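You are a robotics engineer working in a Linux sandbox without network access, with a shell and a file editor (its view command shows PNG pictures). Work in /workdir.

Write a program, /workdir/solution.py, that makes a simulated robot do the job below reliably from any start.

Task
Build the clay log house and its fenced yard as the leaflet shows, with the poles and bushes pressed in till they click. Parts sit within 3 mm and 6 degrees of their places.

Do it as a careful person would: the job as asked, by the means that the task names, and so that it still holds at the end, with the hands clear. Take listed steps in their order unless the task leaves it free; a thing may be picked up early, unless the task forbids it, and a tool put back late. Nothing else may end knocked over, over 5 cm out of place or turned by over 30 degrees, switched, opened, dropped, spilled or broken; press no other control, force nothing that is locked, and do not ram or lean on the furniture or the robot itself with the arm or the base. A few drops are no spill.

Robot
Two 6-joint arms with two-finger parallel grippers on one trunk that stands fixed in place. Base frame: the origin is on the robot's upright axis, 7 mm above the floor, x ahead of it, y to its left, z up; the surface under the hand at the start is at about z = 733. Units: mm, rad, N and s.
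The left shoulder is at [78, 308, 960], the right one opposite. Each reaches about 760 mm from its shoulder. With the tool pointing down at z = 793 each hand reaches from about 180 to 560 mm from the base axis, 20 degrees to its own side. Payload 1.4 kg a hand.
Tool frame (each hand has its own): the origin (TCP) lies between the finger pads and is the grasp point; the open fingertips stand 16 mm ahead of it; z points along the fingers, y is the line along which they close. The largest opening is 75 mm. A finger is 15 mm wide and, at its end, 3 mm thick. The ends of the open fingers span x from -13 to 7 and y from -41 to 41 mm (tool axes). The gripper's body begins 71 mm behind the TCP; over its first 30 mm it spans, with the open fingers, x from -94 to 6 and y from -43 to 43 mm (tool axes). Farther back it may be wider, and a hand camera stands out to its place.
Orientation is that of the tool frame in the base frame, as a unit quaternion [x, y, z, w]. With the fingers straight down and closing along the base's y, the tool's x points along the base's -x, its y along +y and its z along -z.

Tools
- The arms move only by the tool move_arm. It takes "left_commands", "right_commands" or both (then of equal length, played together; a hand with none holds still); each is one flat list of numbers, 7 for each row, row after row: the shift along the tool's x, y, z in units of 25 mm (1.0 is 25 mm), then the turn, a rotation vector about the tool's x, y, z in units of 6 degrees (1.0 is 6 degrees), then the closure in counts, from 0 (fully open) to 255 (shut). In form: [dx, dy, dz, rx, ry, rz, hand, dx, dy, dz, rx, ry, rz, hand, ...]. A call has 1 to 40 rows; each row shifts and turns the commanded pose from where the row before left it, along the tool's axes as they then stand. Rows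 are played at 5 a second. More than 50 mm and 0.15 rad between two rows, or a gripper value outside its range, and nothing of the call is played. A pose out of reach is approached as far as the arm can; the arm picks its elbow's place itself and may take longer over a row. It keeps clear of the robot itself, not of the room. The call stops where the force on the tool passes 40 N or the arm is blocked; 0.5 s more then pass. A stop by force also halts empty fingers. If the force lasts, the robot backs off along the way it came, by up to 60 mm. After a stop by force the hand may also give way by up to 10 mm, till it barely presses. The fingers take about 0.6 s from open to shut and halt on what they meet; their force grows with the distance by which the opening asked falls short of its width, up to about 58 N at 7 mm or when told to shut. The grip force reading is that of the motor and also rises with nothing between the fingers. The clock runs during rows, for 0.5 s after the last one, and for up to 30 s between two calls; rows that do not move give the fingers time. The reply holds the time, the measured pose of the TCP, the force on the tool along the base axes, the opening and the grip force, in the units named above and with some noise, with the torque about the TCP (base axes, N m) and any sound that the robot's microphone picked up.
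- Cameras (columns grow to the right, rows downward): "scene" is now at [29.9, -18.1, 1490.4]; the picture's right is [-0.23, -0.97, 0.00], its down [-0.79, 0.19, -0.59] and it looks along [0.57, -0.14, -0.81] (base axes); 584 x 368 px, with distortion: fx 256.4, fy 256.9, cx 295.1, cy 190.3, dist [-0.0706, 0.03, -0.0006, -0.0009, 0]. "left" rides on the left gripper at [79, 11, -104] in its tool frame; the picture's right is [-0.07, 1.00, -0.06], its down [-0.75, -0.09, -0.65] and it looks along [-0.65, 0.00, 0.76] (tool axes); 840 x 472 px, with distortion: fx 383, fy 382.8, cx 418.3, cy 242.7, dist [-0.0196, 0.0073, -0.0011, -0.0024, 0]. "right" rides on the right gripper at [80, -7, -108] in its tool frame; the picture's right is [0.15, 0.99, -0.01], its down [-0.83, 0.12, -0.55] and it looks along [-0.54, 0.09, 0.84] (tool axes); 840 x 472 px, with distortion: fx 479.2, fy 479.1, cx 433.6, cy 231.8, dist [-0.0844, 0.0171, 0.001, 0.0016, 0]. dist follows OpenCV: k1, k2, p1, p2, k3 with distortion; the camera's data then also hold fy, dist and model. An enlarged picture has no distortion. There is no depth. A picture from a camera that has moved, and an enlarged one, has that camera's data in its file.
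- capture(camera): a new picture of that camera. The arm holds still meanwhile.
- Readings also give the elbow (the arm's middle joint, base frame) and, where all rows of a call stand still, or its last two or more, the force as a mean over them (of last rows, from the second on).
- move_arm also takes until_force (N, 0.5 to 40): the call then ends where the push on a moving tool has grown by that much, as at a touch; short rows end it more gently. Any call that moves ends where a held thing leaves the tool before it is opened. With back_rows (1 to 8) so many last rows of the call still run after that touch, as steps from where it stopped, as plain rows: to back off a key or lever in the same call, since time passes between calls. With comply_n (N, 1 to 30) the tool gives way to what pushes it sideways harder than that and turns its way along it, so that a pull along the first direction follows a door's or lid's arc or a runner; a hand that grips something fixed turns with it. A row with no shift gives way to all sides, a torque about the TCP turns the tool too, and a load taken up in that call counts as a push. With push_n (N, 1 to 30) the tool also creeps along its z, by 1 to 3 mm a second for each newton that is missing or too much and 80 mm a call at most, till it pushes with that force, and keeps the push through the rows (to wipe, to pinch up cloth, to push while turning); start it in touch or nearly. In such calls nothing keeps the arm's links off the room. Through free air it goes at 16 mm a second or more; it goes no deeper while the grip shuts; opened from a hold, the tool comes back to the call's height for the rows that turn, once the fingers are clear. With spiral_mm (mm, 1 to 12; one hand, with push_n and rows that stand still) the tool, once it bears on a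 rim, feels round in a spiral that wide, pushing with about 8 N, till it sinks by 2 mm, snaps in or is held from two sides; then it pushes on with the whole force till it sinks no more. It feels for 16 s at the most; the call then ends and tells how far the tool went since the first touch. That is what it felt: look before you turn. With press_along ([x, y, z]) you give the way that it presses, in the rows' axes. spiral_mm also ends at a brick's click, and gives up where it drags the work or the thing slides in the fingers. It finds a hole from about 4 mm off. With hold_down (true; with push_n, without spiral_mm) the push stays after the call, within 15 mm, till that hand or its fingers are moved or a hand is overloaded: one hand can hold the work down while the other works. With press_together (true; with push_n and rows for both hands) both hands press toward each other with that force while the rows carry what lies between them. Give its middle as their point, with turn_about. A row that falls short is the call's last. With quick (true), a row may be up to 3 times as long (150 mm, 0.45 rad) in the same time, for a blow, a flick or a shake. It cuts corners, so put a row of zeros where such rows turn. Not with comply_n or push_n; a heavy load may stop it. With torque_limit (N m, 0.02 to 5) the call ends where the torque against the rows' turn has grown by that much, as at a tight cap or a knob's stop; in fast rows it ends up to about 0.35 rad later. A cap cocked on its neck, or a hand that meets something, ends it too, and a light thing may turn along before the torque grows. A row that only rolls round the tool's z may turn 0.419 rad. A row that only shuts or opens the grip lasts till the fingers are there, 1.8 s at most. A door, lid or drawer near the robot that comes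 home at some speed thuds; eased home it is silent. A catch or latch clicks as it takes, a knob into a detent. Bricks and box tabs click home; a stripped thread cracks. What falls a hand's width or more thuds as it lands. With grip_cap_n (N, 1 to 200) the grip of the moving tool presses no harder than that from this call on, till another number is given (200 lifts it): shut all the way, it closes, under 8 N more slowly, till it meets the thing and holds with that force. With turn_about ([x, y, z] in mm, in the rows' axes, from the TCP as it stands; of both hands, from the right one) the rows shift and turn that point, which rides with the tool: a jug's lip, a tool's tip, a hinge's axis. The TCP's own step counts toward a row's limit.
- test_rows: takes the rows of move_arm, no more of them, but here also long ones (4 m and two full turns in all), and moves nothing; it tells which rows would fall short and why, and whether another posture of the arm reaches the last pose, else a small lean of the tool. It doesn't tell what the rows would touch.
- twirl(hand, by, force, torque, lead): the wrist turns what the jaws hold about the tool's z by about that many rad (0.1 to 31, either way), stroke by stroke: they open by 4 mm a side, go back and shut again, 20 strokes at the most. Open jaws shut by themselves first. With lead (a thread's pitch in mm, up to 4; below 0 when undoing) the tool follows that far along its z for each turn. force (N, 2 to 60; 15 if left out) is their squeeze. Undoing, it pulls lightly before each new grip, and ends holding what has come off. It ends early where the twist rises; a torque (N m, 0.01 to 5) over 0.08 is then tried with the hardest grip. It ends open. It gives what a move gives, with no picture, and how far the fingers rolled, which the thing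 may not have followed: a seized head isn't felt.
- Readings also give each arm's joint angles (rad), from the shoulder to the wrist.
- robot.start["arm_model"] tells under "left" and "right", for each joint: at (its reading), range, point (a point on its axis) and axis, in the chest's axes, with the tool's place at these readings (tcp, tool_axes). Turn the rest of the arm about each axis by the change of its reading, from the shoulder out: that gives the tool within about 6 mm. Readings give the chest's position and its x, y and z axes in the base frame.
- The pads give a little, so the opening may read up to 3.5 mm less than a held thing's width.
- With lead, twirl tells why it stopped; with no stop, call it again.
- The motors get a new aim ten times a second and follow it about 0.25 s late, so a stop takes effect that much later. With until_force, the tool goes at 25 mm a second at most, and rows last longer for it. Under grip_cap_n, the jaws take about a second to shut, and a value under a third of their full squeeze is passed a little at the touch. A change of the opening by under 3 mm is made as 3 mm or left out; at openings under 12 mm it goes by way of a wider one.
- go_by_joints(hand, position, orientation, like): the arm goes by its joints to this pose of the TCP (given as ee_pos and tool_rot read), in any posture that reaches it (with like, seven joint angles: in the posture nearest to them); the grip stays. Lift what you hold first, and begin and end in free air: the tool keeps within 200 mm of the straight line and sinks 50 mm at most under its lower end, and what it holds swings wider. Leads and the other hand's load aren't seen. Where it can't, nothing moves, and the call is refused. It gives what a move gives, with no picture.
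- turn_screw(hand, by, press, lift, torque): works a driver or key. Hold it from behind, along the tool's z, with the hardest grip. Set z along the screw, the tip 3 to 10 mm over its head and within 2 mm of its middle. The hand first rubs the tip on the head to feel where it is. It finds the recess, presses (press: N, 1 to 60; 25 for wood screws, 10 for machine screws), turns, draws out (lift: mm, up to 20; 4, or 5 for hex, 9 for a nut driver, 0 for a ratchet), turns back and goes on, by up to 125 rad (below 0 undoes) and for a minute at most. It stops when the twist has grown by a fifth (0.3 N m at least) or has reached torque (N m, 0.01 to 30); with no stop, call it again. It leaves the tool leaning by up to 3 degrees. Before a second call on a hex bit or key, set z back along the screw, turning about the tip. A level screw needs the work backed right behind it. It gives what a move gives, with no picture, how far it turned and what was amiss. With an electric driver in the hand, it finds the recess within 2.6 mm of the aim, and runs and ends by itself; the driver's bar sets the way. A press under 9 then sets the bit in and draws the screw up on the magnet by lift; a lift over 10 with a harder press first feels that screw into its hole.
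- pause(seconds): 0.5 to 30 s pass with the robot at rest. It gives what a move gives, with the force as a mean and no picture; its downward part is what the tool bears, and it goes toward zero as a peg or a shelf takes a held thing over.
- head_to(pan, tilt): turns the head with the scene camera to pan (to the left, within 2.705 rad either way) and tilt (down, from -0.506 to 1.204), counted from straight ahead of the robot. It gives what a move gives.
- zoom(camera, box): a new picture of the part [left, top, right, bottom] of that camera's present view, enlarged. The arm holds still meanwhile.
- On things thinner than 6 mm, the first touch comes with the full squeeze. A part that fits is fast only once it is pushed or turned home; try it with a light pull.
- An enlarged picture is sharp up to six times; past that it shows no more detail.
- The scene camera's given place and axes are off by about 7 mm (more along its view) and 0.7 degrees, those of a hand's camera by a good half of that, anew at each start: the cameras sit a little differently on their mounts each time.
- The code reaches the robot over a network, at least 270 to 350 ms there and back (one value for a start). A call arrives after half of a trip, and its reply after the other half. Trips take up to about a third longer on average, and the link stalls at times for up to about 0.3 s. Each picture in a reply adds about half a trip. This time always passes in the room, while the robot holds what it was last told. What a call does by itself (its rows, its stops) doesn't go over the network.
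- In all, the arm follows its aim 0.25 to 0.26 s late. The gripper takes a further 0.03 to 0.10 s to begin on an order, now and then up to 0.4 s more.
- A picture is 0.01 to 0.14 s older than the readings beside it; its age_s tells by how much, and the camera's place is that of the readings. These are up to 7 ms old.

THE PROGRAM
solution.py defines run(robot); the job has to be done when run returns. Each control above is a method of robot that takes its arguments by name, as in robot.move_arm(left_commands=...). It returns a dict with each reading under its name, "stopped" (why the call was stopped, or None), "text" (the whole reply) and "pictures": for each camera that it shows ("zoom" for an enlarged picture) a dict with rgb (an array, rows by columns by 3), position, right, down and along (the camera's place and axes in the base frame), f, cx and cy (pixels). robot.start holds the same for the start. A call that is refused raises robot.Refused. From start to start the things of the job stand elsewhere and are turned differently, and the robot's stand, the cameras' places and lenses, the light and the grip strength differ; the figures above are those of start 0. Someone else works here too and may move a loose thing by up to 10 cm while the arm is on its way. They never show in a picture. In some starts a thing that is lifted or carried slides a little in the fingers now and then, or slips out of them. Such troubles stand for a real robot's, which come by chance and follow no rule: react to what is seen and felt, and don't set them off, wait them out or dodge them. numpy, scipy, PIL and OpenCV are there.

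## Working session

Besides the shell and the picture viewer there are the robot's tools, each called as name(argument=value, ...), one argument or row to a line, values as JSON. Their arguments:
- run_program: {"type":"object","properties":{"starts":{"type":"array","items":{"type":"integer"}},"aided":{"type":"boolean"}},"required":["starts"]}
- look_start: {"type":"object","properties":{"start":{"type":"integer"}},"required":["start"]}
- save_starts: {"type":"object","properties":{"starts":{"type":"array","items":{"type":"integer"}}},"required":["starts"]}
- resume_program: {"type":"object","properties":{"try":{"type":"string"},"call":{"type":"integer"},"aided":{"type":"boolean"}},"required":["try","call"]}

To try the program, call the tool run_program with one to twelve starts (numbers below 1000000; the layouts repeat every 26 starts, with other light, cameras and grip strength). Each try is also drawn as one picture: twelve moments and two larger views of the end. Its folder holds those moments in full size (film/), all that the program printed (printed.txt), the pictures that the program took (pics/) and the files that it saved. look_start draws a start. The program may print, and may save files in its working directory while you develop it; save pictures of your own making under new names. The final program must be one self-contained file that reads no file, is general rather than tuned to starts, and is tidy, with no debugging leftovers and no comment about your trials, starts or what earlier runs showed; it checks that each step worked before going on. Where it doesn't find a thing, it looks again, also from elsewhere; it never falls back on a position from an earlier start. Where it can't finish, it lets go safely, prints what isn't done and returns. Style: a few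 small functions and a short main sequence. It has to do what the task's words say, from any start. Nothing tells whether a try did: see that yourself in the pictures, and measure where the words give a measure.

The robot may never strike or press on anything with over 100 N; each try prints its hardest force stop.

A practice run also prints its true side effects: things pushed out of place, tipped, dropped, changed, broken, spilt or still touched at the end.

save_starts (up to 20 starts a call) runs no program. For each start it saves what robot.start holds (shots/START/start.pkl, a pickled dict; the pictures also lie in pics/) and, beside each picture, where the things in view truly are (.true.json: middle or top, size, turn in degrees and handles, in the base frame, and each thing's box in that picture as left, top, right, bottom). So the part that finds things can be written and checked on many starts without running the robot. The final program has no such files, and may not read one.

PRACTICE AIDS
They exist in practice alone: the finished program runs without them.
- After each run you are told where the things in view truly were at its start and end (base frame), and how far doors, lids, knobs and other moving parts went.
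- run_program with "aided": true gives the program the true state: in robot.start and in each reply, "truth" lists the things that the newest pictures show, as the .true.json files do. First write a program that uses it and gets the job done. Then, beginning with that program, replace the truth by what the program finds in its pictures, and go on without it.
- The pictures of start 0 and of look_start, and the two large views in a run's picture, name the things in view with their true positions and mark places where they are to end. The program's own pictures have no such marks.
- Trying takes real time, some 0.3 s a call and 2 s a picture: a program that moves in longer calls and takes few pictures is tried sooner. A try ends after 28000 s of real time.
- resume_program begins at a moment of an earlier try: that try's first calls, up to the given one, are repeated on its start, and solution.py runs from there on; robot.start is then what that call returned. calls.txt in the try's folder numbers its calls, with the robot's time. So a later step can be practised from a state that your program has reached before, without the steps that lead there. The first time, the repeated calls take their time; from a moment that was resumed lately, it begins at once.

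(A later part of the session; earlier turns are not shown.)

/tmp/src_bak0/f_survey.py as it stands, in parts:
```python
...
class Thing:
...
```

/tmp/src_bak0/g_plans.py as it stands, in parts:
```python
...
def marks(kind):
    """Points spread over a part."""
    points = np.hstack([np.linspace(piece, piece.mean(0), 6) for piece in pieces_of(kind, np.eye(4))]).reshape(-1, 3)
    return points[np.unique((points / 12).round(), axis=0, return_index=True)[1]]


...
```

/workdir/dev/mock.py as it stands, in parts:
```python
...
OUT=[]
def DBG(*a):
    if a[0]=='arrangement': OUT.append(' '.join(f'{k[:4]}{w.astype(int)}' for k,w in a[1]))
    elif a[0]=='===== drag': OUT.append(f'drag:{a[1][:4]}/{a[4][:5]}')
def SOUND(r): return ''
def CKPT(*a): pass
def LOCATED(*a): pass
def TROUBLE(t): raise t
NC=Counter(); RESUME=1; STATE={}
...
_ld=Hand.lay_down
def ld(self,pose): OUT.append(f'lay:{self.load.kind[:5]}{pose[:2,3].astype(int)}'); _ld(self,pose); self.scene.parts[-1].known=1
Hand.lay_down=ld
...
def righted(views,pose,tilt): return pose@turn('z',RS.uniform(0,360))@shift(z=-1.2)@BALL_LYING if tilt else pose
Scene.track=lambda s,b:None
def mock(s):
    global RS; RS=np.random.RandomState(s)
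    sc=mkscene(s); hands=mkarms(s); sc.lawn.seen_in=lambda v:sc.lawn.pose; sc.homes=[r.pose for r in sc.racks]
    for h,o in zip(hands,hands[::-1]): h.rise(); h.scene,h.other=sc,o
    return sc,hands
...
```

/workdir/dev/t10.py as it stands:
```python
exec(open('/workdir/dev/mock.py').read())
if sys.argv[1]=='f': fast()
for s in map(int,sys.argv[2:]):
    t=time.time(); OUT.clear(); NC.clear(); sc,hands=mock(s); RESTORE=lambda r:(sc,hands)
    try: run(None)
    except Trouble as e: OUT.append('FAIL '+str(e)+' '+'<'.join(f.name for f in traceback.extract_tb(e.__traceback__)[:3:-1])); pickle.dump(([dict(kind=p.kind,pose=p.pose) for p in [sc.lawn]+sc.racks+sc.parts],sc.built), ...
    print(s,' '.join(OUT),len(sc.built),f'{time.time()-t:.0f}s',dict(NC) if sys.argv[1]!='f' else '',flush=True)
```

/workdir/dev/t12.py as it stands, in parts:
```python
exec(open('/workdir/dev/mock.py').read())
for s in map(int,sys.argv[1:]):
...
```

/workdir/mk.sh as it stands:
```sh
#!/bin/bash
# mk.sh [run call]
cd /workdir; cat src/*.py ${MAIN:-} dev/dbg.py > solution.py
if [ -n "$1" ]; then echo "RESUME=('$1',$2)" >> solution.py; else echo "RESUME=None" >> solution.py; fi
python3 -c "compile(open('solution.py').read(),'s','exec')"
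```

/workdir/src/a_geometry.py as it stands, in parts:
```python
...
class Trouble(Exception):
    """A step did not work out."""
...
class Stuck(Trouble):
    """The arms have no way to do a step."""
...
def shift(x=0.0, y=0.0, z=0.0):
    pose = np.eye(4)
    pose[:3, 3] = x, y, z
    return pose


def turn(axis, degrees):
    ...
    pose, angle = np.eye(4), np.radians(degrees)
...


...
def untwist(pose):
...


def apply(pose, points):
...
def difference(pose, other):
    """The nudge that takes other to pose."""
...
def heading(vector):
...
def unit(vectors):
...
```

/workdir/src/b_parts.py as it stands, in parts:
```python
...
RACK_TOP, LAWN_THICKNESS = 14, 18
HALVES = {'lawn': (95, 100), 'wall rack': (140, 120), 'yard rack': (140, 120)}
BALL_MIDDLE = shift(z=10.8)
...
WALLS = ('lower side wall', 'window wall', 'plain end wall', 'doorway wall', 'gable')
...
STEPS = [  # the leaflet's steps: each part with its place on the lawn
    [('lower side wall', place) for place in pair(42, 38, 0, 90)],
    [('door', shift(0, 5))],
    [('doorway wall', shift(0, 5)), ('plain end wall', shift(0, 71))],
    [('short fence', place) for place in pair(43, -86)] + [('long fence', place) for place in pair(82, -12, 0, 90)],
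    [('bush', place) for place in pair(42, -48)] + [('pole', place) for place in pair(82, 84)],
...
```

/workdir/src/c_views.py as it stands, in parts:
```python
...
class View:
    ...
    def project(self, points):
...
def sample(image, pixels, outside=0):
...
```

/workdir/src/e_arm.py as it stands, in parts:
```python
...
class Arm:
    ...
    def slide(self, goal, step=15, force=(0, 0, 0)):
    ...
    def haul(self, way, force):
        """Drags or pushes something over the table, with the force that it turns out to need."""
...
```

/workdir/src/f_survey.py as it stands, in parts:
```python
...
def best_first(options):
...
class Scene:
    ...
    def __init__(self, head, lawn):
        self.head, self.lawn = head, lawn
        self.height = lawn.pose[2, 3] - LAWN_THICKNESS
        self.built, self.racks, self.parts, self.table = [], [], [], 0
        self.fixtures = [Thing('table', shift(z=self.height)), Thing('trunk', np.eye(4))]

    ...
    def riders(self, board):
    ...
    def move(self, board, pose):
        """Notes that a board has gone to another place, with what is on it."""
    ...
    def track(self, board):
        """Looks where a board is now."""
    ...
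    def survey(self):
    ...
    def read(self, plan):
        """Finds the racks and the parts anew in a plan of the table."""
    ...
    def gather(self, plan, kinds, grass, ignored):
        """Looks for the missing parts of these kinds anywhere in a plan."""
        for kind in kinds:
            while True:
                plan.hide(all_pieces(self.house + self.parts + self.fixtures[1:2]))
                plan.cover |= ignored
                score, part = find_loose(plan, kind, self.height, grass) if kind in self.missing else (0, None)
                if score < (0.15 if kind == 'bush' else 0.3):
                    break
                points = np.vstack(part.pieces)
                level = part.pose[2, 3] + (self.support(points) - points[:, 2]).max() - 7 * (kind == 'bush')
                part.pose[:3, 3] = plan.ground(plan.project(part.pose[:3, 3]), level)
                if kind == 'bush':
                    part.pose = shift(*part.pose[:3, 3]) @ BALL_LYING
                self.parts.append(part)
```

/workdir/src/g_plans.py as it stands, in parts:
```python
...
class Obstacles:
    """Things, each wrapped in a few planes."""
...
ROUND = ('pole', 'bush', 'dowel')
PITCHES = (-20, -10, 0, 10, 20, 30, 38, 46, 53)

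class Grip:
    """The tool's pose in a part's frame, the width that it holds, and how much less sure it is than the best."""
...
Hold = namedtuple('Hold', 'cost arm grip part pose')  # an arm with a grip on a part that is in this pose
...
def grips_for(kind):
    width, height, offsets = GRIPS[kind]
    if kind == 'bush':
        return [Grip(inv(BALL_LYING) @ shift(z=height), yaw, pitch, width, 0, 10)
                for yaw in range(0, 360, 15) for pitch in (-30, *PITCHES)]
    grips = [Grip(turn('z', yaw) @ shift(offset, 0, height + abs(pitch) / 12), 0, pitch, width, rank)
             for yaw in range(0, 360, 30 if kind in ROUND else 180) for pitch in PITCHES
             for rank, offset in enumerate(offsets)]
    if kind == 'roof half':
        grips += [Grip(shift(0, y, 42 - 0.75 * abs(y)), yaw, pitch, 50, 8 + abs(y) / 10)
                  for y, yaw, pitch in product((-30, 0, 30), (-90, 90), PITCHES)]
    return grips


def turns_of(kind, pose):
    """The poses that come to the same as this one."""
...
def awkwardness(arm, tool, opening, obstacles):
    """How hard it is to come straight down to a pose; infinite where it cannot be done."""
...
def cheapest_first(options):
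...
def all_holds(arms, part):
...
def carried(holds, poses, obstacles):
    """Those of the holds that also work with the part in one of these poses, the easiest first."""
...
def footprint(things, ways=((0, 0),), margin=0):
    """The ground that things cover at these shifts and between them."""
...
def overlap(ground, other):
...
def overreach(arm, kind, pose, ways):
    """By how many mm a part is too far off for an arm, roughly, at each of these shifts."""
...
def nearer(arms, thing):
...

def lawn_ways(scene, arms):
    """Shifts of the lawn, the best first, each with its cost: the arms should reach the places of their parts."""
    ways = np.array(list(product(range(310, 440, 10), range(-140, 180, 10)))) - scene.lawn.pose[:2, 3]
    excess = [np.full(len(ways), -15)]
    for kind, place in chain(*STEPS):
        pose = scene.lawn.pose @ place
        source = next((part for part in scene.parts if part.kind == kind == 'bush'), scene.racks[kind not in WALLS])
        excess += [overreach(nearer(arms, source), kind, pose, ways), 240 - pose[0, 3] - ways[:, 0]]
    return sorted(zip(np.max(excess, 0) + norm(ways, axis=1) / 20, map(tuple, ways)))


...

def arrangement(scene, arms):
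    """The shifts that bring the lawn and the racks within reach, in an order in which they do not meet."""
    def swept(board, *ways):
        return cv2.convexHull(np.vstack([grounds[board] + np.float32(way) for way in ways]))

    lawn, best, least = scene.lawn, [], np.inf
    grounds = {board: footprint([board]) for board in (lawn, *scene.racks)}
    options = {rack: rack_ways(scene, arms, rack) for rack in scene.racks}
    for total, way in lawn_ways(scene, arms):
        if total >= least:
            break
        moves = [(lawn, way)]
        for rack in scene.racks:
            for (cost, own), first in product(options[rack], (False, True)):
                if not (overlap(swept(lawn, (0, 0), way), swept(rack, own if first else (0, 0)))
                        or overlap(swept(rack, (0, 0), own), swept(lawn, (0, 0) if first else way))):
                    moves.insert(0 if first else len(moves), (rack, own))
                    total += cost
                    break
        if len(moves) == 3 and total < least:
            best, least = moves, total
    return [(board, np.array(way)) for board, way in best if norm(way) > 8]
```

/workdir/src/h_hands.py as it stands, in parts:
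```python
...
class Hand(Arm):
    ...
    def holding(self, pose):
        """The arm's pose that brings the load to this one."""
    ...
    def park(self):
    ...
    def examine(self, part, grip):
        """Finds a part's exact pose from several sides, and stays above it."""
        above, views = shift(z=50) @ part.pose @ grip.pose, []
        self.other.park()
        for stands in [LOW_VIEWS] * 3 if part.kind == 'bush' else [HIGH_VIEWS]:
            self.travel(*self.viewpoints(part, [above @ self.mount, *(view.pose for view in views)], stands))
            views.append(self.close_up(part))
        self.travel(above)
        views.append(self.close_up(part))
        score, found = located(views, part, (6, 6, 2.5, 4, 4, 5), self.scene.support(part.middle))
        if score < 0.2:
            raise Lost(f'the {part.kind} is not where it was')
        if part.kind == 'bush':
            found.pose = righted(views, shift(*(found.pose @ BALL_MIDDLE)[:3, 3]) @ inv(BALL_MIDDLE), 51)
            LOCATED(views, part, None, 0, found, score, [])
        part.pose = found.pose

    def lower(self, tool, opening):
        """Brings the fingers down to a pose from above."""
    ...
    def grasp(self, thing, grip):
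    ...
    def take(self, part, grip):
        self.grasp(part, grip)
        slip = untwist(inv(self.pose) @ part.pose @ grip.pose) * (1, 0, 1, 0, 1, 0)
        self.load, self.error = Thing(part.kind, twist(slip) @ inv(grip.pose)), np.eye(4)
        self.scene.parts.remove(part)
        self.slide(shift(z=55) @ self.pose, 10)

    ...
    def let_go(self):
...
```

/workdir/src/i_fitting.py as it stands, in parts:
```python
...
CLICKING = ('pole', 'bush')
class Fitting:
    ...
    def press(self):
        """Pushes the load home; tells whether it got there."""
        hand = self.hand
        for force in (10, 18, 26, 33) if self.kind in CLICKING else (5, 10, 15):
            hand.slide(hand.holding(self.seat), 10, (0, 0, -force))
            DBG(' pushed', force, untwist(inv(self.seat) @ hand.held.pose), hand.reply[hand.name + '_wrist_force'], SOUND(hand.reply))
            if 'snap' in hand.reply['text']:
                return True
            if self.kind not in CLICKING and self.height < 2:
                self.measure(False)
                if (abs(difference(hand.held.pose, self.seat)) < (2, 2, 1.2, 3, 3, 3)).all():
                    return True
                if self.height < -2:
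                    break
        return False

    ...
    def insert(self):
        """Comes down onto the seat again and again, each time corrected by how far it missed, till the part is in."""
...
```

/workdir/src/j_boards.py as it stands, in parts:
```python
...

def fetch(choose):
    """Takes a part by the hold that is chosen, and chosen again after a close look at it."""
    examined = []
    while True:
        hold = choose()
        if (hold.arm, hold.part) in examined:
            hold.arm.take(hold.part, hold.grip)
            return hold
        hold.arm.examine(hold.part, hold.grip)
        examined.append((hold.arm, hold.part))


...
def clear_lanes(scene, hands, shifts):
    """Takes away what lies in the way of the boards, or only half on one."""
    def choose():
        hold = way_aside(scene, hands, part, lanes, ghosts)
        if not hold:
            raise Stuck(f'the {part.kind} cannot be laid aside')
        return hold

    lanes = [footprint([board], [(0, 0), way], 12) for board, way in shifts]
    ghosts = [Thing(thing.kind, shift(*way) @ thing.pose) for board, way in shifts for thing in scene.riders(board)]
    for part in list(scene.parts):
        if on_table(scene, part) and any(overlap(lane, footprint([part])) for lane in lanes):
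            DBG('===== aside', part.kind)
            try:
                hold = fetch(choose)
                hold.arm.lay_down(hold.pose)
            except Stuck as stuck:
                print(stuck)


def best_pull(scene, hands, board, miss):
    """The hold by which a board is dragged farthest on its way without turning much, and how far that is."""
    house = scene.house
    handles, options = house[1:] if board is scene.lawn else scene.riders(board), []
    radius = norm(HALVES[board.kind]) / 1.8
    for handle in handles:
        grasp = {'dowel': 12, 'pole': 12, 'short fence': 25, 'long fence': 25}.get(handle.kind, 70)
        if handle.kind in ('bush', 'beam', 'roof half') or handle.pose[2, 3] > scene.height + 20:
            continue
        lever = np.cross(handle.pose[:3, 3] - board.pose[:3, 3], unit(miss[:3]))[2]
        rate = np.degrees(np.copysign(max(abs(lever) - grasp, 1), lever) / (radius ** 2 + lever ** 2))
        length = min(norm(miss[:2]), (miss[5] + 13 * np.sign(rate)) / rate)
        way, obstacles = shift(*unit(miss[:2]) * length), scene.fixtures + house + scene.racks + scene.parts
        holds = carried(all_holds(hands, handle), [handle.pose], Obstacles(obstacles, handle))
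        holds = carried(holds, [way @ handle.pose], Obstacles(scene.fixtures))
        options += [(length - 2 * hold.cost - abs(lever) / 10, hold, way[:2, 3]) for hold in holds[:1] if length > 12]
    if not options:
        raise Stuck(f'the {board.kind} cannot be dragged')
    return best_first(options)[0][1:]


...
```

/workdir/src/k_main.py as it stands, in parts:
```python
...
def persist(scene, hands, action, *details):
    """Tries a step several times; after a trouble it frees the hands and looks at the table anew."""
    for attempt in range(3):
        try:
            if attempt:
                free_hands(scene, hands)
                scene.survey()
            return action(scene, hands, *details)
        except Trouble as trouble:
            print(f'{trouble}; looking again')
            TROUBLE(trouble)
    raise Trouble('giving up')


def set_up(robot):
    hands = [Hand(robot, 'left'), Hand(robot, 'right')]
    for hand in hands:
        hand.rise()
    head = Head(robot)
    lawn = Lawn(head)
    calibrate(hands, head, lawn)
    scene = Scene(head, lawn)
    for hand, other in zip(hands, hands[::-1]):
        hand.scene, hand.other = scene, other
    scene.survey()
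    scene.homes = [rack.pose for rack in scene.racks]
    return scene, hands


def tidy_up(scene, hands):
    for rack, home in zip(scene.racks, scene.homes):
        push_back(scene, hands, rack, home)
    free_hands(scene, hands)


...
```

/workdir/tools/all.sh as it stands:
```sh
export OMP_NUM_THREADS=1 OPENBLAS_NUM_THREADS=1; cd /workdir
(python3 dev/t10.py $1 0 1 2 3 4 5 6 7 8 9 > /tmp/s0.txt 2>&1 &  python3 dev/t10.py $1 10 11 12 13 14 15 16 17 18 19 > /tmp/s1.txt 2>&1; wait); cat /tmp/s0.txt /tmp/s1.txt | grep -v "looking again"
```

```bash
cd /workdir && cat > tools/ed.py <<'E'
def sub(f,a,b):
    f='/workdir/'+f; s=open(f).read(); assert s.count(a)>=1,(f,a); open(f,'w').write(s.replace(a,b))
def cut(f,a,b,new):
    f='/workdir/'+f; s=open(f).read(); i=s.index(a); j=s.index(b,i+1) if b else len(s); open(f,'w').write(s[:i]+new+s[j:])
E
python3 - <<'E'
exec(open('/workdir/tools/ed.py').read())
sub('src/f_survey.py',"if score < (0.15 if kind == 'bush' else 0.3):","if score < 0.17:")
sub('src/g_plans.py',"PITCHES = (-20,","PITCHES = (-30, -20,")
sub('src/g_plans.py',"for pitch in (-30, *PITCHES)]","for pitch in PITCHES]")
cut('src/g_plans.py','def lawn_ways','def arrangement','''def handy(scene, arm, kind, poses, others):
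    """Whether an arm holds a part with ease in one of these poses."""
    obstacles = Obstacles(scene.fixtures + others)
    return any(grip.cost + awkwardness(arm, pose @ grip.pose, grip.opening, obstacles) < 6.5 - scene.margin / 10
               for grip in grips_for(kind) for pose in poses)


def lawn_ways(scene, arms):
    """Shifts of the lawn, the best first, each with its cost: the arms should reach the places of their parts."""
    ways = np.vstack([(0, 0), list(product(range(310, 450, 10), range(-140, 180, 10))) - scene.lawn.pose[:2, 3]])
    excess, house, fine = [np.full(len(ways), -scene.margin)], scene.house, True
    for kind, place in list(chain(*STEPS))[len(scene.built):]:
        pose = scene.lawn.pose @ place
        source = next((part for part in scene.parts if part.kind == kind == 'bush'), scene.racks[kind not in WALLS])
        excess += [overreach(nearer(arms, source), kind, pose, ways), 255 - pose[0, 3] - ways[:, 0]]
        fine = fine and handy(scene, nearer(arms, source), kind, turns_of(kind, pose), house)
        house.append(Thing(kind, pose))
    return rated_ways(ways, np.max(excess, 0) + scene.margin, fine)


def rack_ways(scene, arms, rack):
    """Shifts of a rack, the best first, each with its cost: its parts should come within reach."""
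    ways, arm, parts = np.array(list(product(range(-200, 41, 10), range(-120, 121, 10)))), nearer(arms, rack), scene.riders(rack)
    points = apply(rack.pose @ shift(z=-RACK_TOP), marks('wall rack')) + np.insert(ways, 2, 0, 1)[:, None]
    fouled = (sample(scene.paper | 1 - scene.table, scene.plan.project(points), 1) + (points[..., 0] < 215)).sum(1)
    ways = ways[fouled <= fouled[~ways.any(1)]]
    excess = [overreach(arm, part.kind, part.pose, ways) + scene.margin - 30 for part in parts]
    fine = all(handy(scene, arm, part.kind, [part.pose], [rack]) for part in parts)
    return rated_ways(ways, 2 * np.max([np.zeros(len(ways)), *excess], 0), fine)


def rated_ways(ways, excess, fine):
    """A board that is fine where it lies may stay at no cost; very short ways are left out."""
    lengths = norm(ways, axis=1)
    costs = np.where(lengths > 0, excess + lengths / 20 + 8, excess * (not fine))
    return sorted((cost, tuple(way)) for cost, way in zip(costs, ways) if not 0 < norm(way) < 20)


''')
sub('src/g_plans.py','''                if not (overlap(swept(lawn, (0, 0), way), swept(rack, own if first else (0, 0)))
                        or overlap(swept(rack, (0, 0), own), swept(lawn, (0, 0) if first else way))):''','''                beyond = own + 15 * unit(np.array(own))
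                if not (any(way) and overlap(swept(lawn, 15 * unit(np.array(way)), way), swept(rack, own if first else (0, 0)))
                        or any(own) and overlap(swept(rack, beyond - own, beyond), swept(lawn, (0, 0) if first else way))):''')
sub('src/g_plans.py',"if norm(way) > 8]","if any(way)]")
sub('src/f_survey.py',"        self.fixtures = [","        self.margin = 15  # by how many mm things should lie within reach\n        self.fixtures = [")
cut('src/j_boards.py','def best_pull',None,'''def best_pull(scene, hands, board, way):
    """The hold by which a board is dragged farthest on its way without turning much, and that stretch of the way."""
    things, options, radius = scene.things, [], norm(HALVES[board.kind]) / 1.8
    askew = (difference(scene.homes[board.kind], board.pose)[5] + 90) % 180 - 90
    for handle in things:
        inside = (abs(apply(inv(board.pose), handle.pose[:3, 3])) < (*HALVES[board.kind], RACK_TOP + 3)).all()
        if inside and handle.kind in HANDLES and handle.pose[2, 2] > 0.98:
            lever = np.cross(handle.pose[:3, 3] - board.pose[:3, 3], (*unit(way), 0))[2]
            rate = np.degrees(np.copysign(max(abs(lever) - HANDLES[handle.kind], 1), lever) / (radius ** 2 + lever ** 2))
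            stretch = unit(way) * np.clip((askew + 13 * np.sign(rate)) / rate, 0, norm(way))
            holds = carried(all_holds(hands, handle), [handle.pose], Obstacles(things, handle))
            holds = carried(holds, [shift(*stretch) @ handle.pose], Obstacles(scene.fixtures)) * int(norm(stretch) > 12)
            options += [(norm(stretch) - 2 * hold.cost - abs(askew - rate * norm(stretch)), hold, stretch) for hold in holds]
    if not options:
        raise Stuck(f'the {board.kind} cannot be dragged')
    return best_first(options)[0][1:]


def shove(hand, board, way):
    """Moves a board with the fingers that are on it, then looks where it has got to."""
    start = hand.pose
    hand.haul(way, 11 if board.kind == 'lawn' else 4)
    DBG('hauled', way, difference(hand.pose, start), hand.reply[hand.name + '_wrist_force'])
    hand.scene.move(board, shift(*(hand.pose - start)[:2, 3]) @ board.pose)
    hand.let_go()
    hand.park()
    hand.scene.track(board)


def drag(scene, hands, board, way):
    (_, hand, grip, handle, _), stretch = best_pull(scene, hands, board, way)
    DBG('===== drag', board.kind, way, hand.name, handle.kind, stretch)
    if board is not scene.lawn:
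        hand.examine(handle, grip)
    hand.grasp(handle, grip)
    shove(hand, board, stretch)


def bring_near(scene, hands):
    """Drags the lawn and the racks till the arms reach all that they have to."""
    for count in range(12):
        shifts = arrangement(scene, hands)
        DBG('arrangement', [(board.kind, way.round()) for board, way in shifts])
        if not shifts:
            break
        clear_lanes(scene, hands, shifts)
        drag(scene, hands, *shifts[0])
    if count:
        scene.survey()


def pushes_home(scene, hands, rack):
    """Ways in which shut fingers may push a rack by an edge toward where it lay: cost, hand, its pose, and way."""
    miss, boards = untwist(inv(rack.pose) @ scene.homes[rack.kind]), [scene.lawn, *scene.racks]
    for (axis, half), share in product(zip(np.eye(3), HALVES[rack.kind]), (1, 0.7, 0.4)):
        way, inward = share * rack.pose[:2, :3] @ (axis * miss[:3]), axis * np.sign(miss[:3])
        lane = footprint([rack], [way / 2, way + 12 * unit(way)])
        if norm(way) > 14 and not any(overlap(lane, footprint([board])) for board in boards if board is not rack):
            aside = np.clip(((miss[5] + 90) % 180 - 90) * 100 / (norm(way) + 30), -40, 40)
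            spot = shift(*-inward * (half + 16)) @ turn('z', heading(inward)) @ shift(0, -aside, 4)
            holds = [Hold(-norm(way), hand, Grip(spot, yaw, pitch, -16, 0), rack, None)
                     for hand, yaw, pitch in product(hands, (-135, -90, 90, 135, 180), PITCHES)]
            holds = carried(holds, [rack.pose], Obstacles(scene.things))
            for hold in carried(holds, [shift(*way) @ rack.pose], Obstacles(scene.things, rack)):
                yield hold.cost, hold.arm, rack.pose @ hold.grip.pose, rack, way + 10 * unit(way)


def put_racks_back(scene, hands):
    """Pushes the racks to where they lay; the lawn is moved back only as far as it is in their way."""
    for _ in range(12):
        astray = [rack for rack in scene.racks if norm((scene.homes[rack.kind] - rack.pose)[:2, 3]) > 32]
        DBG('===== back', [(rack.kind, difference(scene.homes[rack.kind], rack.pose).round()) for rack in astray])
        if not astray:
            return
        pushes = cheapest_first(chain(*(pushes_home(scene, hands, rack) for rack in astray)))
        if pushes:
            _, hand, tool, rack, way = pushes[0]
            hand.lower(tool, 0)
            shove(hand, rack, way)
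        else:
            drag(scene, hands, scene.lawn, 50 * unit((scene.homes['lawn'] - scene.lawn.pose)[:2, 3]))
    raise Stuck('the racks are not back in their places')
''')
sub('src/j_boards.py',"def fetch(","""HANDLES = {  # what a board may be dragged by, and by how many mm off its middle the grip keeps it from turning
    'dowel': 12, 'pole': 12, 'short fence': 25, 'long fence': 25, **dict.fromkeys(('door', *WALLS), 70)}


def fetch(""")
sub('src/j_boards.py',"""    lanes = [footprint([board], [(0, 0), way], 12) for board, way in shifts]
""","""    lanes = [footprint([board], [10 * unit(way), way], 25 if board is scene.lawn else 12) for board, way in shifts]
""")
sub('src/j_boards.py',"any(overlap(lane, footprint([part])) for lane in lanes)","overlap(lanes[0], footprint([part]))")
cut('src/i_fitting.py',"            if self.kind not in CLICKING and self.height < 2:","        return False","")
sub('src/i_fitting.py',"            if 'snap' in hand.reply['text']:","            if 'snap' in hand.reply['text'] if self.kind in CLICKING else self.height < 1.5:")
sub('src/i_fitting.py',"""        for force in (10, 18, 26, 33)""","""        if self.height > 12:
            hand.slide(hand.holding(shift(z=10) @ self.seat), 10)
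            if self.height > 20:
                raise Trouble(f'something is in the way of the {self.kind}')
        for force in (10, 18, 26, 33)""")
sub('src/h_hands.py',"""            found.pose = righted(views, shift(*(found.pose @ BALL_MIDDLE)[:3, 3]) @ inv(BALL_MIDDLE), 51)
""","""            middle = shift(*(found.pose @ BALL_MIDDLE)[:3, 3])
            axis = righted(views, middle @ inv(BALL_MIDDLE), 51)[:3, 2]
            found.pose = middle @ turn('z', heading(axis)) @ turn('y', np.degrees(np.arccos(axis[2]))) @ inv(BALL_MIDDLE)
""")
sub('src/h_hands.py',"self.slide(shift(z=55) @ self.pose, 10)","self.slide(shift(z=60) @ self.pose, 10)")
sub('src/k_main.py',"scene.homes = [rack.pose for rack in scene.racks]","scene.homes = {board.kind: board.pose for board in (lawn, *scene.racks)}")
cut('src/k_main.py','def tidy_up','def run','')
sub('src/k_main.py',"tidy_up","put_racks_back")
sub('src/k_main.py',"""                scene.survey()
            return""","""                scene.survey()
                if action is place_part:
                    bring_near(scene, hands)
            return""")
sub('src/k_main.py',"""            TROUBLE(trouble)
""","""            TROUBLE(trouble)
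            CKPT(scene, hands)
            scene.margin = 15 + 10 * (attempt + 1) * isinstance(trouble, Stuck)
""")
sub('dev/mock.py',"sc.homes=[r.pose for r in sc.racks]","sc.homes={r.kind:r.pose for r in sc.racks+[sc.lawn]}")
sub('dev/mock.py',"Scene.track=","Scene.survey=lambda s:None\nScene.track=")
sub('dev/mock.py',"""    if a[0]=='arrangement': OUT.append(' '.join(f'{k[:4]}{w.astype(int)}' for k,w in a[1]))
    elif a[0]=='===== drag': OUT.append(f'drag:{a[1][:4]}/{a[4][:5]}')""","""    if a[0]=='===== back': OUT.append('back')
    elif a[0]=='===== drag': OUT.append(f'{a[1][:4]}/{a[4][:3]}{a[5].astype(int).tolist()}'.replace(' ',''))""")
sub('dev/mock.py',"{pose[:2,3].astype(int)}'","{pose[:2,3].astype(int).tolist()}'.replace(' ','')")
E
bash tools/all.sh f
```

```text
0 lay:doorw[315,390] yard/lon[-50,60] lawn/dow[-131,102] lay:roof[300,240] lay:roof[480,195] back back lawn/sho[39,-30] back back 20 19s 
1 lawn/dow[-167,-58] lay:roof[405,-525] lay:bush[516,-60] yard/sho[-80,0] lay:bush[412,-220] back back 20 18s 
2 lay:roof[330,-480] lay:beam[285,-300] yard/sho[0,-20] lay:bush[338,-195] lawn/dow[-205,-17] wall/low[-110,0] lay:roof[510,-45] lay:roof[495,-255] back back 20 13s 
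3 lay:roof[465,-495] lay:bush[255,-218] lay:bush[255,-293] yard/lon[-120,-109] lawn/dow[-171,-149] back back lawn/pol[37,32] back lawn/pol[37,32] back back lawn/sho[37,32] back back 20 11s 
4 lay:beam[270,255] lay:bush[336,-420] lay:bush[411,-420] wall/gab[-140,-80] lawn/dow[-107,-83] lawn/dow[-59,-46] lay:roof[435,225] lay:roof[495,495] back back lawn/sho[39,30] back lawn/pol[39,30] back back lawn/pol[39,30] back back 20 13s 
5 lawn/dow[-154,40] lay:lower[270,420] wall/pla[-60,20] lay:roof[390,-540] lay:bush[495,-293] lay:bush[330,-216] lay:roof[525,-270] back back 20 42s 
6 lay:roof[450,-495] lay:roof[285,-390] lay:bush[276,-195] lay:bush[277,169] yard/sho[-70,-30] lawn/dow[-165,-90] wall/low[-60,-20] lay:bush[270,-186] lay:bush[261,165] back back back 20 18s 
7 wall/low[-110,20] lawn/dow[-149,68] lay:roof[540,-135] yard/lon[-20,0] lay:bush[349,-397] lay:bush[255,-171] back back back 20 18s 
8 lawn/dow[-85,-3] lawn/dow[-85,-3] wall/low[-180,0] lay:roof[315,-510] back back back 20 8s 
9 lawn/dow[-100,15] lay:lower[270,90] wall/pla[-130,0] lay:bush[265,-247] lay:bush[367,-289] back back back 20 12s 
10 lay:roof[300,225] lawn/dow[-172,34] lay:roof[420,-540] lay:bush[246,-375] lay:bush[255,-308] wall/gab[-80,0] lay:bush[270,-443] back back 20 27s 
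11 lay:roof[480,-420] lay:bush[240,-231] lay:bush[259,292] yard/sho[-100,-120] lay:roof[495,-450] yard/doo[0,-60] lawn/dow[-126,-243] back back lawn/sho[23,44] back lawn/pol[23,44] back back lawn/pol[23,44] back lawn/pol[23,44] back back 20 14s 
12 lawn/dow[-204,-76] wall/pla[-70,0] lay:roof[420,-480] lay:roof[540,-195] back back 20 22s 
13 lawn/dow[-90,49] lawn/dow[-90,49] lawn/dow[-20,11] wall/doo[-140,60] back back 20 9s 
14 lawn/dow[-66,14] lay:beam[270,-330] lay:bush[411,-555] wall/low[-120,0] FAIL no door can be brought to its place next_move<<lambda><fetch<place_part<persist 2 3s 
15 lawn/dow[-68,-31] lay:bush[321,-270] yard/sho[-50,0] back back 20 7s 
16 lawn/dow[-67,-10] lay:bush[247,-169] lay:bush[246,-240] wall/gab[-100,0] lay:bush[247,-235] lay:roof[510,405] back back 20 12s 
17 lawn/dow[-75,1] lay:bush[276,-120] wall/pla[-70,0] lay:roof[345,390] lay:bush[270,-248] back back 20 10s 
18 lawn/dow[-191,-56] lay:doorw[315,510] wall/low[-90,0] lay:bush[300,-263] lay:roof[525,-225] back back 20 27s 
19 lawn/dow[-70,-20] lay:roof[525,-510] lay:beam[345,-330] lay:bush[306,-225] yard/pol[-80,0] back back 20 8s 
```

```bash
cd /workdir && python3 - <<'E'
exec(open('/workdir/tools/ed.py').read())
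sub('src/g_plans.py',"def handy(scene, arm, kind, poses, others):","def handy(scene, arm, kind, poses, others, limit):")
sub('src/g_plans.py',"< 6.5 - scene.margin / 10","< limit * 15 / scene.margin")
sub('src/g_plans.py',"turns_of(kind, pose), house)","turns_of(kind, pose), house, 1.5)")
sub('src/g_plans.py',"[part.pose], [rack])","[part.pose], [rack], 4)")
sub('dev/mock.py',"def TROUBLE(t): raise t","def TROUBLE(t): OUT.append('TROUBLE '+str(t))")
E
bash tools/all.sh f
```

```text
0 lay:doorw[315,390] yard/lon[-50,60] lawn/dow[-131,102] lay:roof[300,240] lay:roof[480,195] back back lawn/sho[39,-30] back back 20 19s 
1 lawn/dow[-167,-58] lay:roof[405,-525] lay:bush[516,-60] yard/sho[-80,0] lay:bush[412,-220] back back 20 18s 
2 lay:roof[330,-480] lay:beam[285,-300] yard/sho[0,-20] lay:bush[338,-195] lawn/dow[-205,-17] wall/low[-110,0] lay:roof[510,-45] lay:roof[495,-255] back back 20 12s 
3 lay:roof[465,-495] lay:bush[255,-218] lay:bush[255,-293] yard/lon[-120,-109] lawn/dow[-171,-149] back back lawn/pol[37,32] back lawn/pol[37,32] back back lawn/sho[37,32] back back 20 11s 
4 lay:beam[270,255] lay:bush[336,-420] lay:bush[411,-420] wall/gab[-140,-80] lawn/dow[-107,-83] lawn/dow[-59,-46] lay:roof[435,225] lay:roof[495,495] back back lawn/sho[39,30] back lawn/pol[39,30] back back lawn/pol[39,30] back back 20 13s 
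5 lawn/dow[-154,40] lay:lower[270,420] wall/pla[-60,20] lay:roof[390,-540] lay:bush[495,-293] lay:bush[330,-216] lay:roof[525,-270] back back 20 39s 
6 lay:roof[450,-495] lay:roof[285,-390] lay:bush[276,-195] lay:bush[277,169] yard/sho[-70,-30] lawn/dow[-165,-90] wall/low[-60,-20] lay:bush[270,-186] lay:bush[261,165] back back back 20 17s 
7 wall/low[-110,20] lawn/dow[-149,68] lay:roof[540,-135] yard/lon[-20,0] lay:bush[349,-397] lay:bush[255,-171] back back back 20 18s 
8 lawn/dow[-85,-3] lawn/dow[-85,-3] wall/low[-180,0] lay:roof[315,-510] back back back 20 8s 
9 lawn/dow[-100,15] lawn/dow[-52,7] lay:lower[510,60] wall/pla[-130,0] lay:bush[265,-232] lay:bush[394,-292] back back back 20 16s 
10 lay:roof[300,225] lawn/dow[-172,34] lay:roof[420,-540] lay:bush[246,-375] lay:bush[255,-308] wall/gab[-80,0] lay:bush[270,-443] back back 20 27s 
11 lay:roof[480,-420] lay:bush[240,-231] lay:bush[259,292] yard/sho[-100,-120] lay:roof[495,-450] yard/doo[0,-60] lawn/dow[-126,-243] back back lawn/sho[23,44] back lawn/pol[23,44] back back lawn/pol[23,44] back lawn/pol[23,44] back back 20 14s 
12 lawn/dow[-204,-76] wall/pla[-70,0] lay:roof[420,-480] lay:roof[540,-195] back back 20 22s 
13 lawn/dow[-90,49] lawn/dow[-90,49] lawn/dow[-20,11] wall/doo[-140,60] back back 20 9s 
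14 lawn/dow[-66,14] lawn/dow[-66,14] lay:beam[270,-330] lay:bush[411,-555] wall/low[-120,0] lay:roof[495,330] back back 20 8s 
15 lawn/dow[-68,-31] lay:bush[321,-270] yard/sho[-50,0] back back 20 7s 
16 lawn/dow[-67,-10] lawn/dow[-67,-10] lay:bush[247,-169] lay:bush[246,-240] wall/gab[-100,0] lay:bush[247,-235] lay:roof[510,405] back back 20 15s 
17 lawn/dow[-75,1] lawn/dow[-75,1] lay:bush[246,-165] wall/pla[-70,0] lay:roof[345,390] lay:bush[262,-244] back back 20 52s 
18 lawn/dow[-191,-56] lay:doorw[315,510] wall/low[-90,0] lay:bush[300,-263] lay:roof[525,-225] back back 20 27s 
19 lawn/dow[-70,-20] lay:roof[525,-510] lay:beam[345,-330] lay:bush[306,-225] yard/pol[-80,0] back back 20 8s 
```

```bash
cd /workdir && ./mk.sh
```

```text
(no output)
```

run_program(
  starts=[1,3,5],
  aided=true,
)

```text
start 1: the program crashed; ended at 727 s after 513 calls; force stops 0; side effects: lh shrub0 is still touched; picture: runs/030_start1/film.png
truly, at the start (base frame, mm): log house lawn middle [525.0, 14.0, 784.0], turned -92.0 degrees; lower side wall middle [490.0, 249.0, 768.0], turned -84.0 degrees; lower side wall middle [477.0, 384.0, 768.0], turned -84.0 degrees; doorway wall middle [420.0, 370.0, 768.0], turned 95.0 degrees; plain end wall middle [433.0, 243.0, 768.0], turned 96.0 degrees; window wall middle [375.0, 237.0, 763.0], turned -84.0 degrees; window wall middle [361.0, 372.0, 763.0], turned 96.0 degrees; log gable middle [535.0, 390.0, 782.0], turned 96.0 degrees; log gable middle [548.0, 254.0, 782.0], turned 96.0 degrees; plank door middle [540.0, -409.0, 767.0], turned 95.0 degrees; ridge beam middle [460.0, -409.0, 763.0], turned -118.0 degrees; roof half middle [575.0, -225.0, 790.0], turned 86.0 degrees; roof half middle [635.0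, -370.0, 783.0], turned 157.0 degrees; long fence middle [523.0, -217.0, 770.0], turned 95.0 degrees; long fence middle [532.0, -321.0, 770.0], turned 95.0 degrees; short fence middle [467.0, -204.0, 770.0], turned 95.0 degrees
truly, at the end (base frame, mm): log house lawn middle [408.0, -27.0, 784.0], turned -79.0 degrees; lower side wall middle [453.0, -60.0, 781.0], turned 11.0 degrees; lower side wall middle [436.0, 22.0, 781.0], turned 11.0 degrees; doorway wall middle [412.0, -25.0, 781.0], turned 101.0 degrees; plain end wall middle [477.0, -13.0, 781.0], turned 101.0 degrees; window wall middle [374.0, 237.0, 763.0], turned -84.0 degrees; window wall middle [361.0, 372.0, 763.0], turned 96.0 degrees; log gable middle [534.0, 390.0, 782.0], turned 96.0 degrees; log gable middle [547.0, 254.0, 782.0], turned 96.0 degrees; plank door middle [413.0, -26.0, 772.0], turned -79.0 degrees; ridge beam middle [387.0, -382.0, 763.0], turned -120.0 degrees; roof half middle [509.0, -202.0, 790.0], turned 84.0 degrees; roof half middle [392.0, -539.0, 777.0], turned 152.0 degrees; long fence middle [412.0, -109.0, 775.0], turned 11.0 degrees; long fence middle [380.0, 51.0, 775.0], turned 11.0 degrees; short fence middle [332.0, -85.0, 775.0], turned 101.0 degrees
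the right arm falls short; looking again
real s 876 cpu 94
Traceback (most recent call last):
  File "solution.py", line 1946, in run
    try: _run(SPY)
         ~~~~^^^^^
  File "solution.py", line 1919, in run
    persist(scene, hands, place_part, kind, place)
    ~~~~~~~^^^^^^^^^^^^^^^^^^^^^^^^^^^^^^^^^^^^^^^
  File "solution.py", line 1882, in persist
    free_hands(scene, hands)
    ~~~~~~~~~~^^^^^^^^^^^^^^
  File "solution.py", line 1871, in free_hands
    hand.lay_down(hold.pose)
                  ^^^^^^^^^
AttributeError: 'NoneType' object has no attribute 'pose'

start 3: the program crashed; ended at 135 s after 92 calls; force stops 0; side effects: none; picture: runs/030_start3/film.png
truly, at the start (base frame, mm): log house lawn middle [538.0, 120.0, 789.0], turned -87.0 degrees; lower side wall middle [362.0, 433.0, 773.0], turned 119.0 degrees; lower side wall middle [463.0, 489.0, 773.0], turned 119.0 degrees; doorway wall middle [479.0, 342.0, 773.0], turned -61.0 degrees; plain end wall middle [412.0, 461.0, 773.0], turned -61.0 degrees; window wall middle [428.0, 314.0, 768.0], turned 119.0 degrees; window wall middle [529.0, 370.0, 768.0], turned 119.0 degrees; log gable middle [514.0, 517.0, 786.0], turned 119.0 degrees; plank door middle [582.0, -269.0, 772.0], turned 88.0 degrees; ridge beam middle [519.0, -262.0, 768.0], turned -146.0 degrees; roof half middle [645.0, -107.0, 794.0], turned 96.0 degrees; roof half middle [687.0, -270.0, 788.0], turned 8.0 degrees; long fence middle [588.0, -77.0, 775.0], turned 88.0 degrees; long fence middle [585.0, -181.0, 775.0], turned 88.0 degrees; short fence middle [535.0, -58.0, 775.0], turned 88.0 degrees; short fence middle [533.0, -135.0, 775.0], turned 88.0 degrees
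truly, at the end (base frame, mm): log house lawn middle [538.0, 120.0, 789.0], turned -87.0 degrees; lower side wall middle [362.0, 433.0, 773.0], turned 119.0 degrees; lower side wall middle [463.0, 489.0, 773.0], turned 119.0 degrees; doorway wall middle [479.0, 342.0, 773.0], turned -61.0 degrees; plain end wall middle [412.0, 461.0, 773.0], turned -61.0 degrees; window wall middle [428.0, 314.0, 768.0], turned 119.0 degrees; window wall middle [529.0, 370.0, 768.0], turned 119.0 degrees; log gable middle [514.0, 517.0, 786.0], turned 119.0 degrees; log gable middle [574.0, 410.0, 786.0], turned -61.0 degrees; plank door middle [582.0, -269.0, 772.0], turned 88.0 degrees; ridge beam middle [519.0, -262.0, 768.0], turned -146.0 degrees; roof half middle [645.0, -107.0, 794.0], turned 96.0 degrees; roof half middle [687.0, -270.0, 788.0], turned 8.0 degrees; long fence middle [588.0, -77.0, 775.0], turned 88.0 degrees; long fence middle [585.0, -181.0, 775.0], turned 88.0 degrees; short fence middle [535.0, -58.0, 775.0], turned 88.0 degrees
the right arm finds no clear way; looking again
the right arm finds no clear way; looking again
the right arm finds no clear way; looking again
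real s 190 cpu 87
Traceback (most recent call last):
  File "solution.py", line 1946, in run
    try: _run(SPY)
         ~~~~^^^^^
  File "solution.py", line 1915, in run
    persist(scene, hands, bring_near)
    ~~~~~~~^^^^^^^^^^^^^^^^^^^^^^^^^^
  File "solution.py", line 1892, in persist
    raise Trouble('giving up')
<run_path>.Trouble: giving up

start 5: the program crashed; ended at 737 s after 491 calls; force stops 0; side effects: none; picture: runs/030_start5/film.png
truly, at the start (base frame, mm): log house lawn middle [516.0, -64.0, 784.0], turned 178.0 degrees; lower side wall middle [387.0, 367.0, 763.0], turned 89.0 degrees; lower side wall middle [554.0, 180.0, 768.0], turned -87.0 degrees; doorway wall middle [496.0, 177.0, 768.0], turned -87.0 degrees; plain end wall middle [488.0, 313.0, 768.0], turned -87.0 degrees; window wall middle [546.0, 316.0, 764.0], turned 93.0 degrees; window wall middle [438.0, 173.0, 764.0], turned -87.0 degrees; log gable middle [604.0, 320.0, 782.0], turned 93.0 degrees; log gable middle [612.0, 184.0, 782.0], turned 93.0 degrees; plank door middle [538.0, -440.0, 767.0], turned 90.0 degrees; ridge beam middle [484.0, -410.0, 762.0], turned 90.0 degrees; roof half middle [610.0, -257.0, 790.0], turned 85.0 degrees; roof half middle [585.0, -405.0, 790.0], turned 87.0 degrees; long fence middle [537.0, -247.0, 771.0], turned 90.0 degrees; long fence middle [537.0, -352.0, 771.0], turned 90.0 degrees; short fence middle [482.0, -230.0, 771.0], turned 90.0 degrees
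truly, at the end (base frame, mm): log house lawn middle [368.0, 1.0, 784.0], turned 178.0 degrees; lower side wall middle [324.0, -35.0, 781.0], turned -93.0 degrees; lower side wall middle [408.0, -39.0, 781.0], turned -92.0 degrees; doorway wall middle [367.0, -4.0, 781.0], turned -2.0 degrees; plain end wall middle [364.0, -70.0, 781.0], turned -3.0 degrees; window wall middle [478.0, 337.0, 764.0], turned 96.0 degrees; window wall middle [376.0, 190.0, 764.0], turned -84.0 degrees; log gable middle [535.0, 342.0, 782.0], turned 96.0 degrees; log gable middle [549.0, 207.0, 782.0], turned 96.0 degrees; ridge beam middle [485.0, -410.0, 762.0], turned 90.0 degrees; roof half middle [610.0, -257.0, 790.0], turned 85.0 degrees; roof half middle [414.0, -580.0, 777.0], turned 90.0 degrees; long fence middle [450.0, 9.0, 776.0], turned 87.0 degrees; long fence middle [268.0, 160.0, 765.0], turned 60.0 degrees; short fence middle [328.0, 88.0, 776.0], turned 178.0 degrees; short fence middle [415.0, 85.0, 776.0], turned 178.0 degrees
the left arm falls short; looking again
no long fence can be brought to its place; looking again
no long fence can be brought to its place; looking again
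real s 878 cpu 136
Traceback (most recent call last):
  File "solution.py", line 1946, in run
    try: _run(SPY)
         ~~~~^^^^^
  File "solution.py", line 1919, in run
    persist(scene, hands, place_part, kind, place)
    ~~~~~~~^^^^^^^^^^^^^^^^^^^^^^^^^^^^^^^^^^^^^^^
  File "solution.py", line 1892, in persist
    raise Trouble('giving up')
<run_path>.Trouble: giving up
```

```bash
cd /workdir && ls && wc -l src/*.py && cat mk.sh && ls runs | tail -12
```

```text
dev
mk.sh
pics
runs
shots
solution.py
src
start0
tools
v
   84 src/a_geometry.py
  164 src/b_parts.py
  244 src/c_views.py
  135 src/d_outlines.py
  275 src/e_arm.py
  194 src/f_survey.py
  272 src/g_plans.py
  201 src/h_hands.py
  119 src/i_fitting.py
  135 src/j_boards.py
   98 src/k_main.py
 1921 total
#!/bin/bash
# mk.sh [run call]
cd /workdir; cat src/*.py ${MAIN:-} dev/dbg.py > solution.py
if [ -n "$1" ]; then echo "RESUME=('$1',$2)" >> solution.py; else echo "RESUME=None" >> solution.py; fi
python3 -c "compile(open('solution.py').read(),'s','exec')"
023_start1
024_start1
025_start1
026_start1
027_start1
028_start1
029_start1
029_start13
029_start2
030_start1
030_start3
030_start5
```

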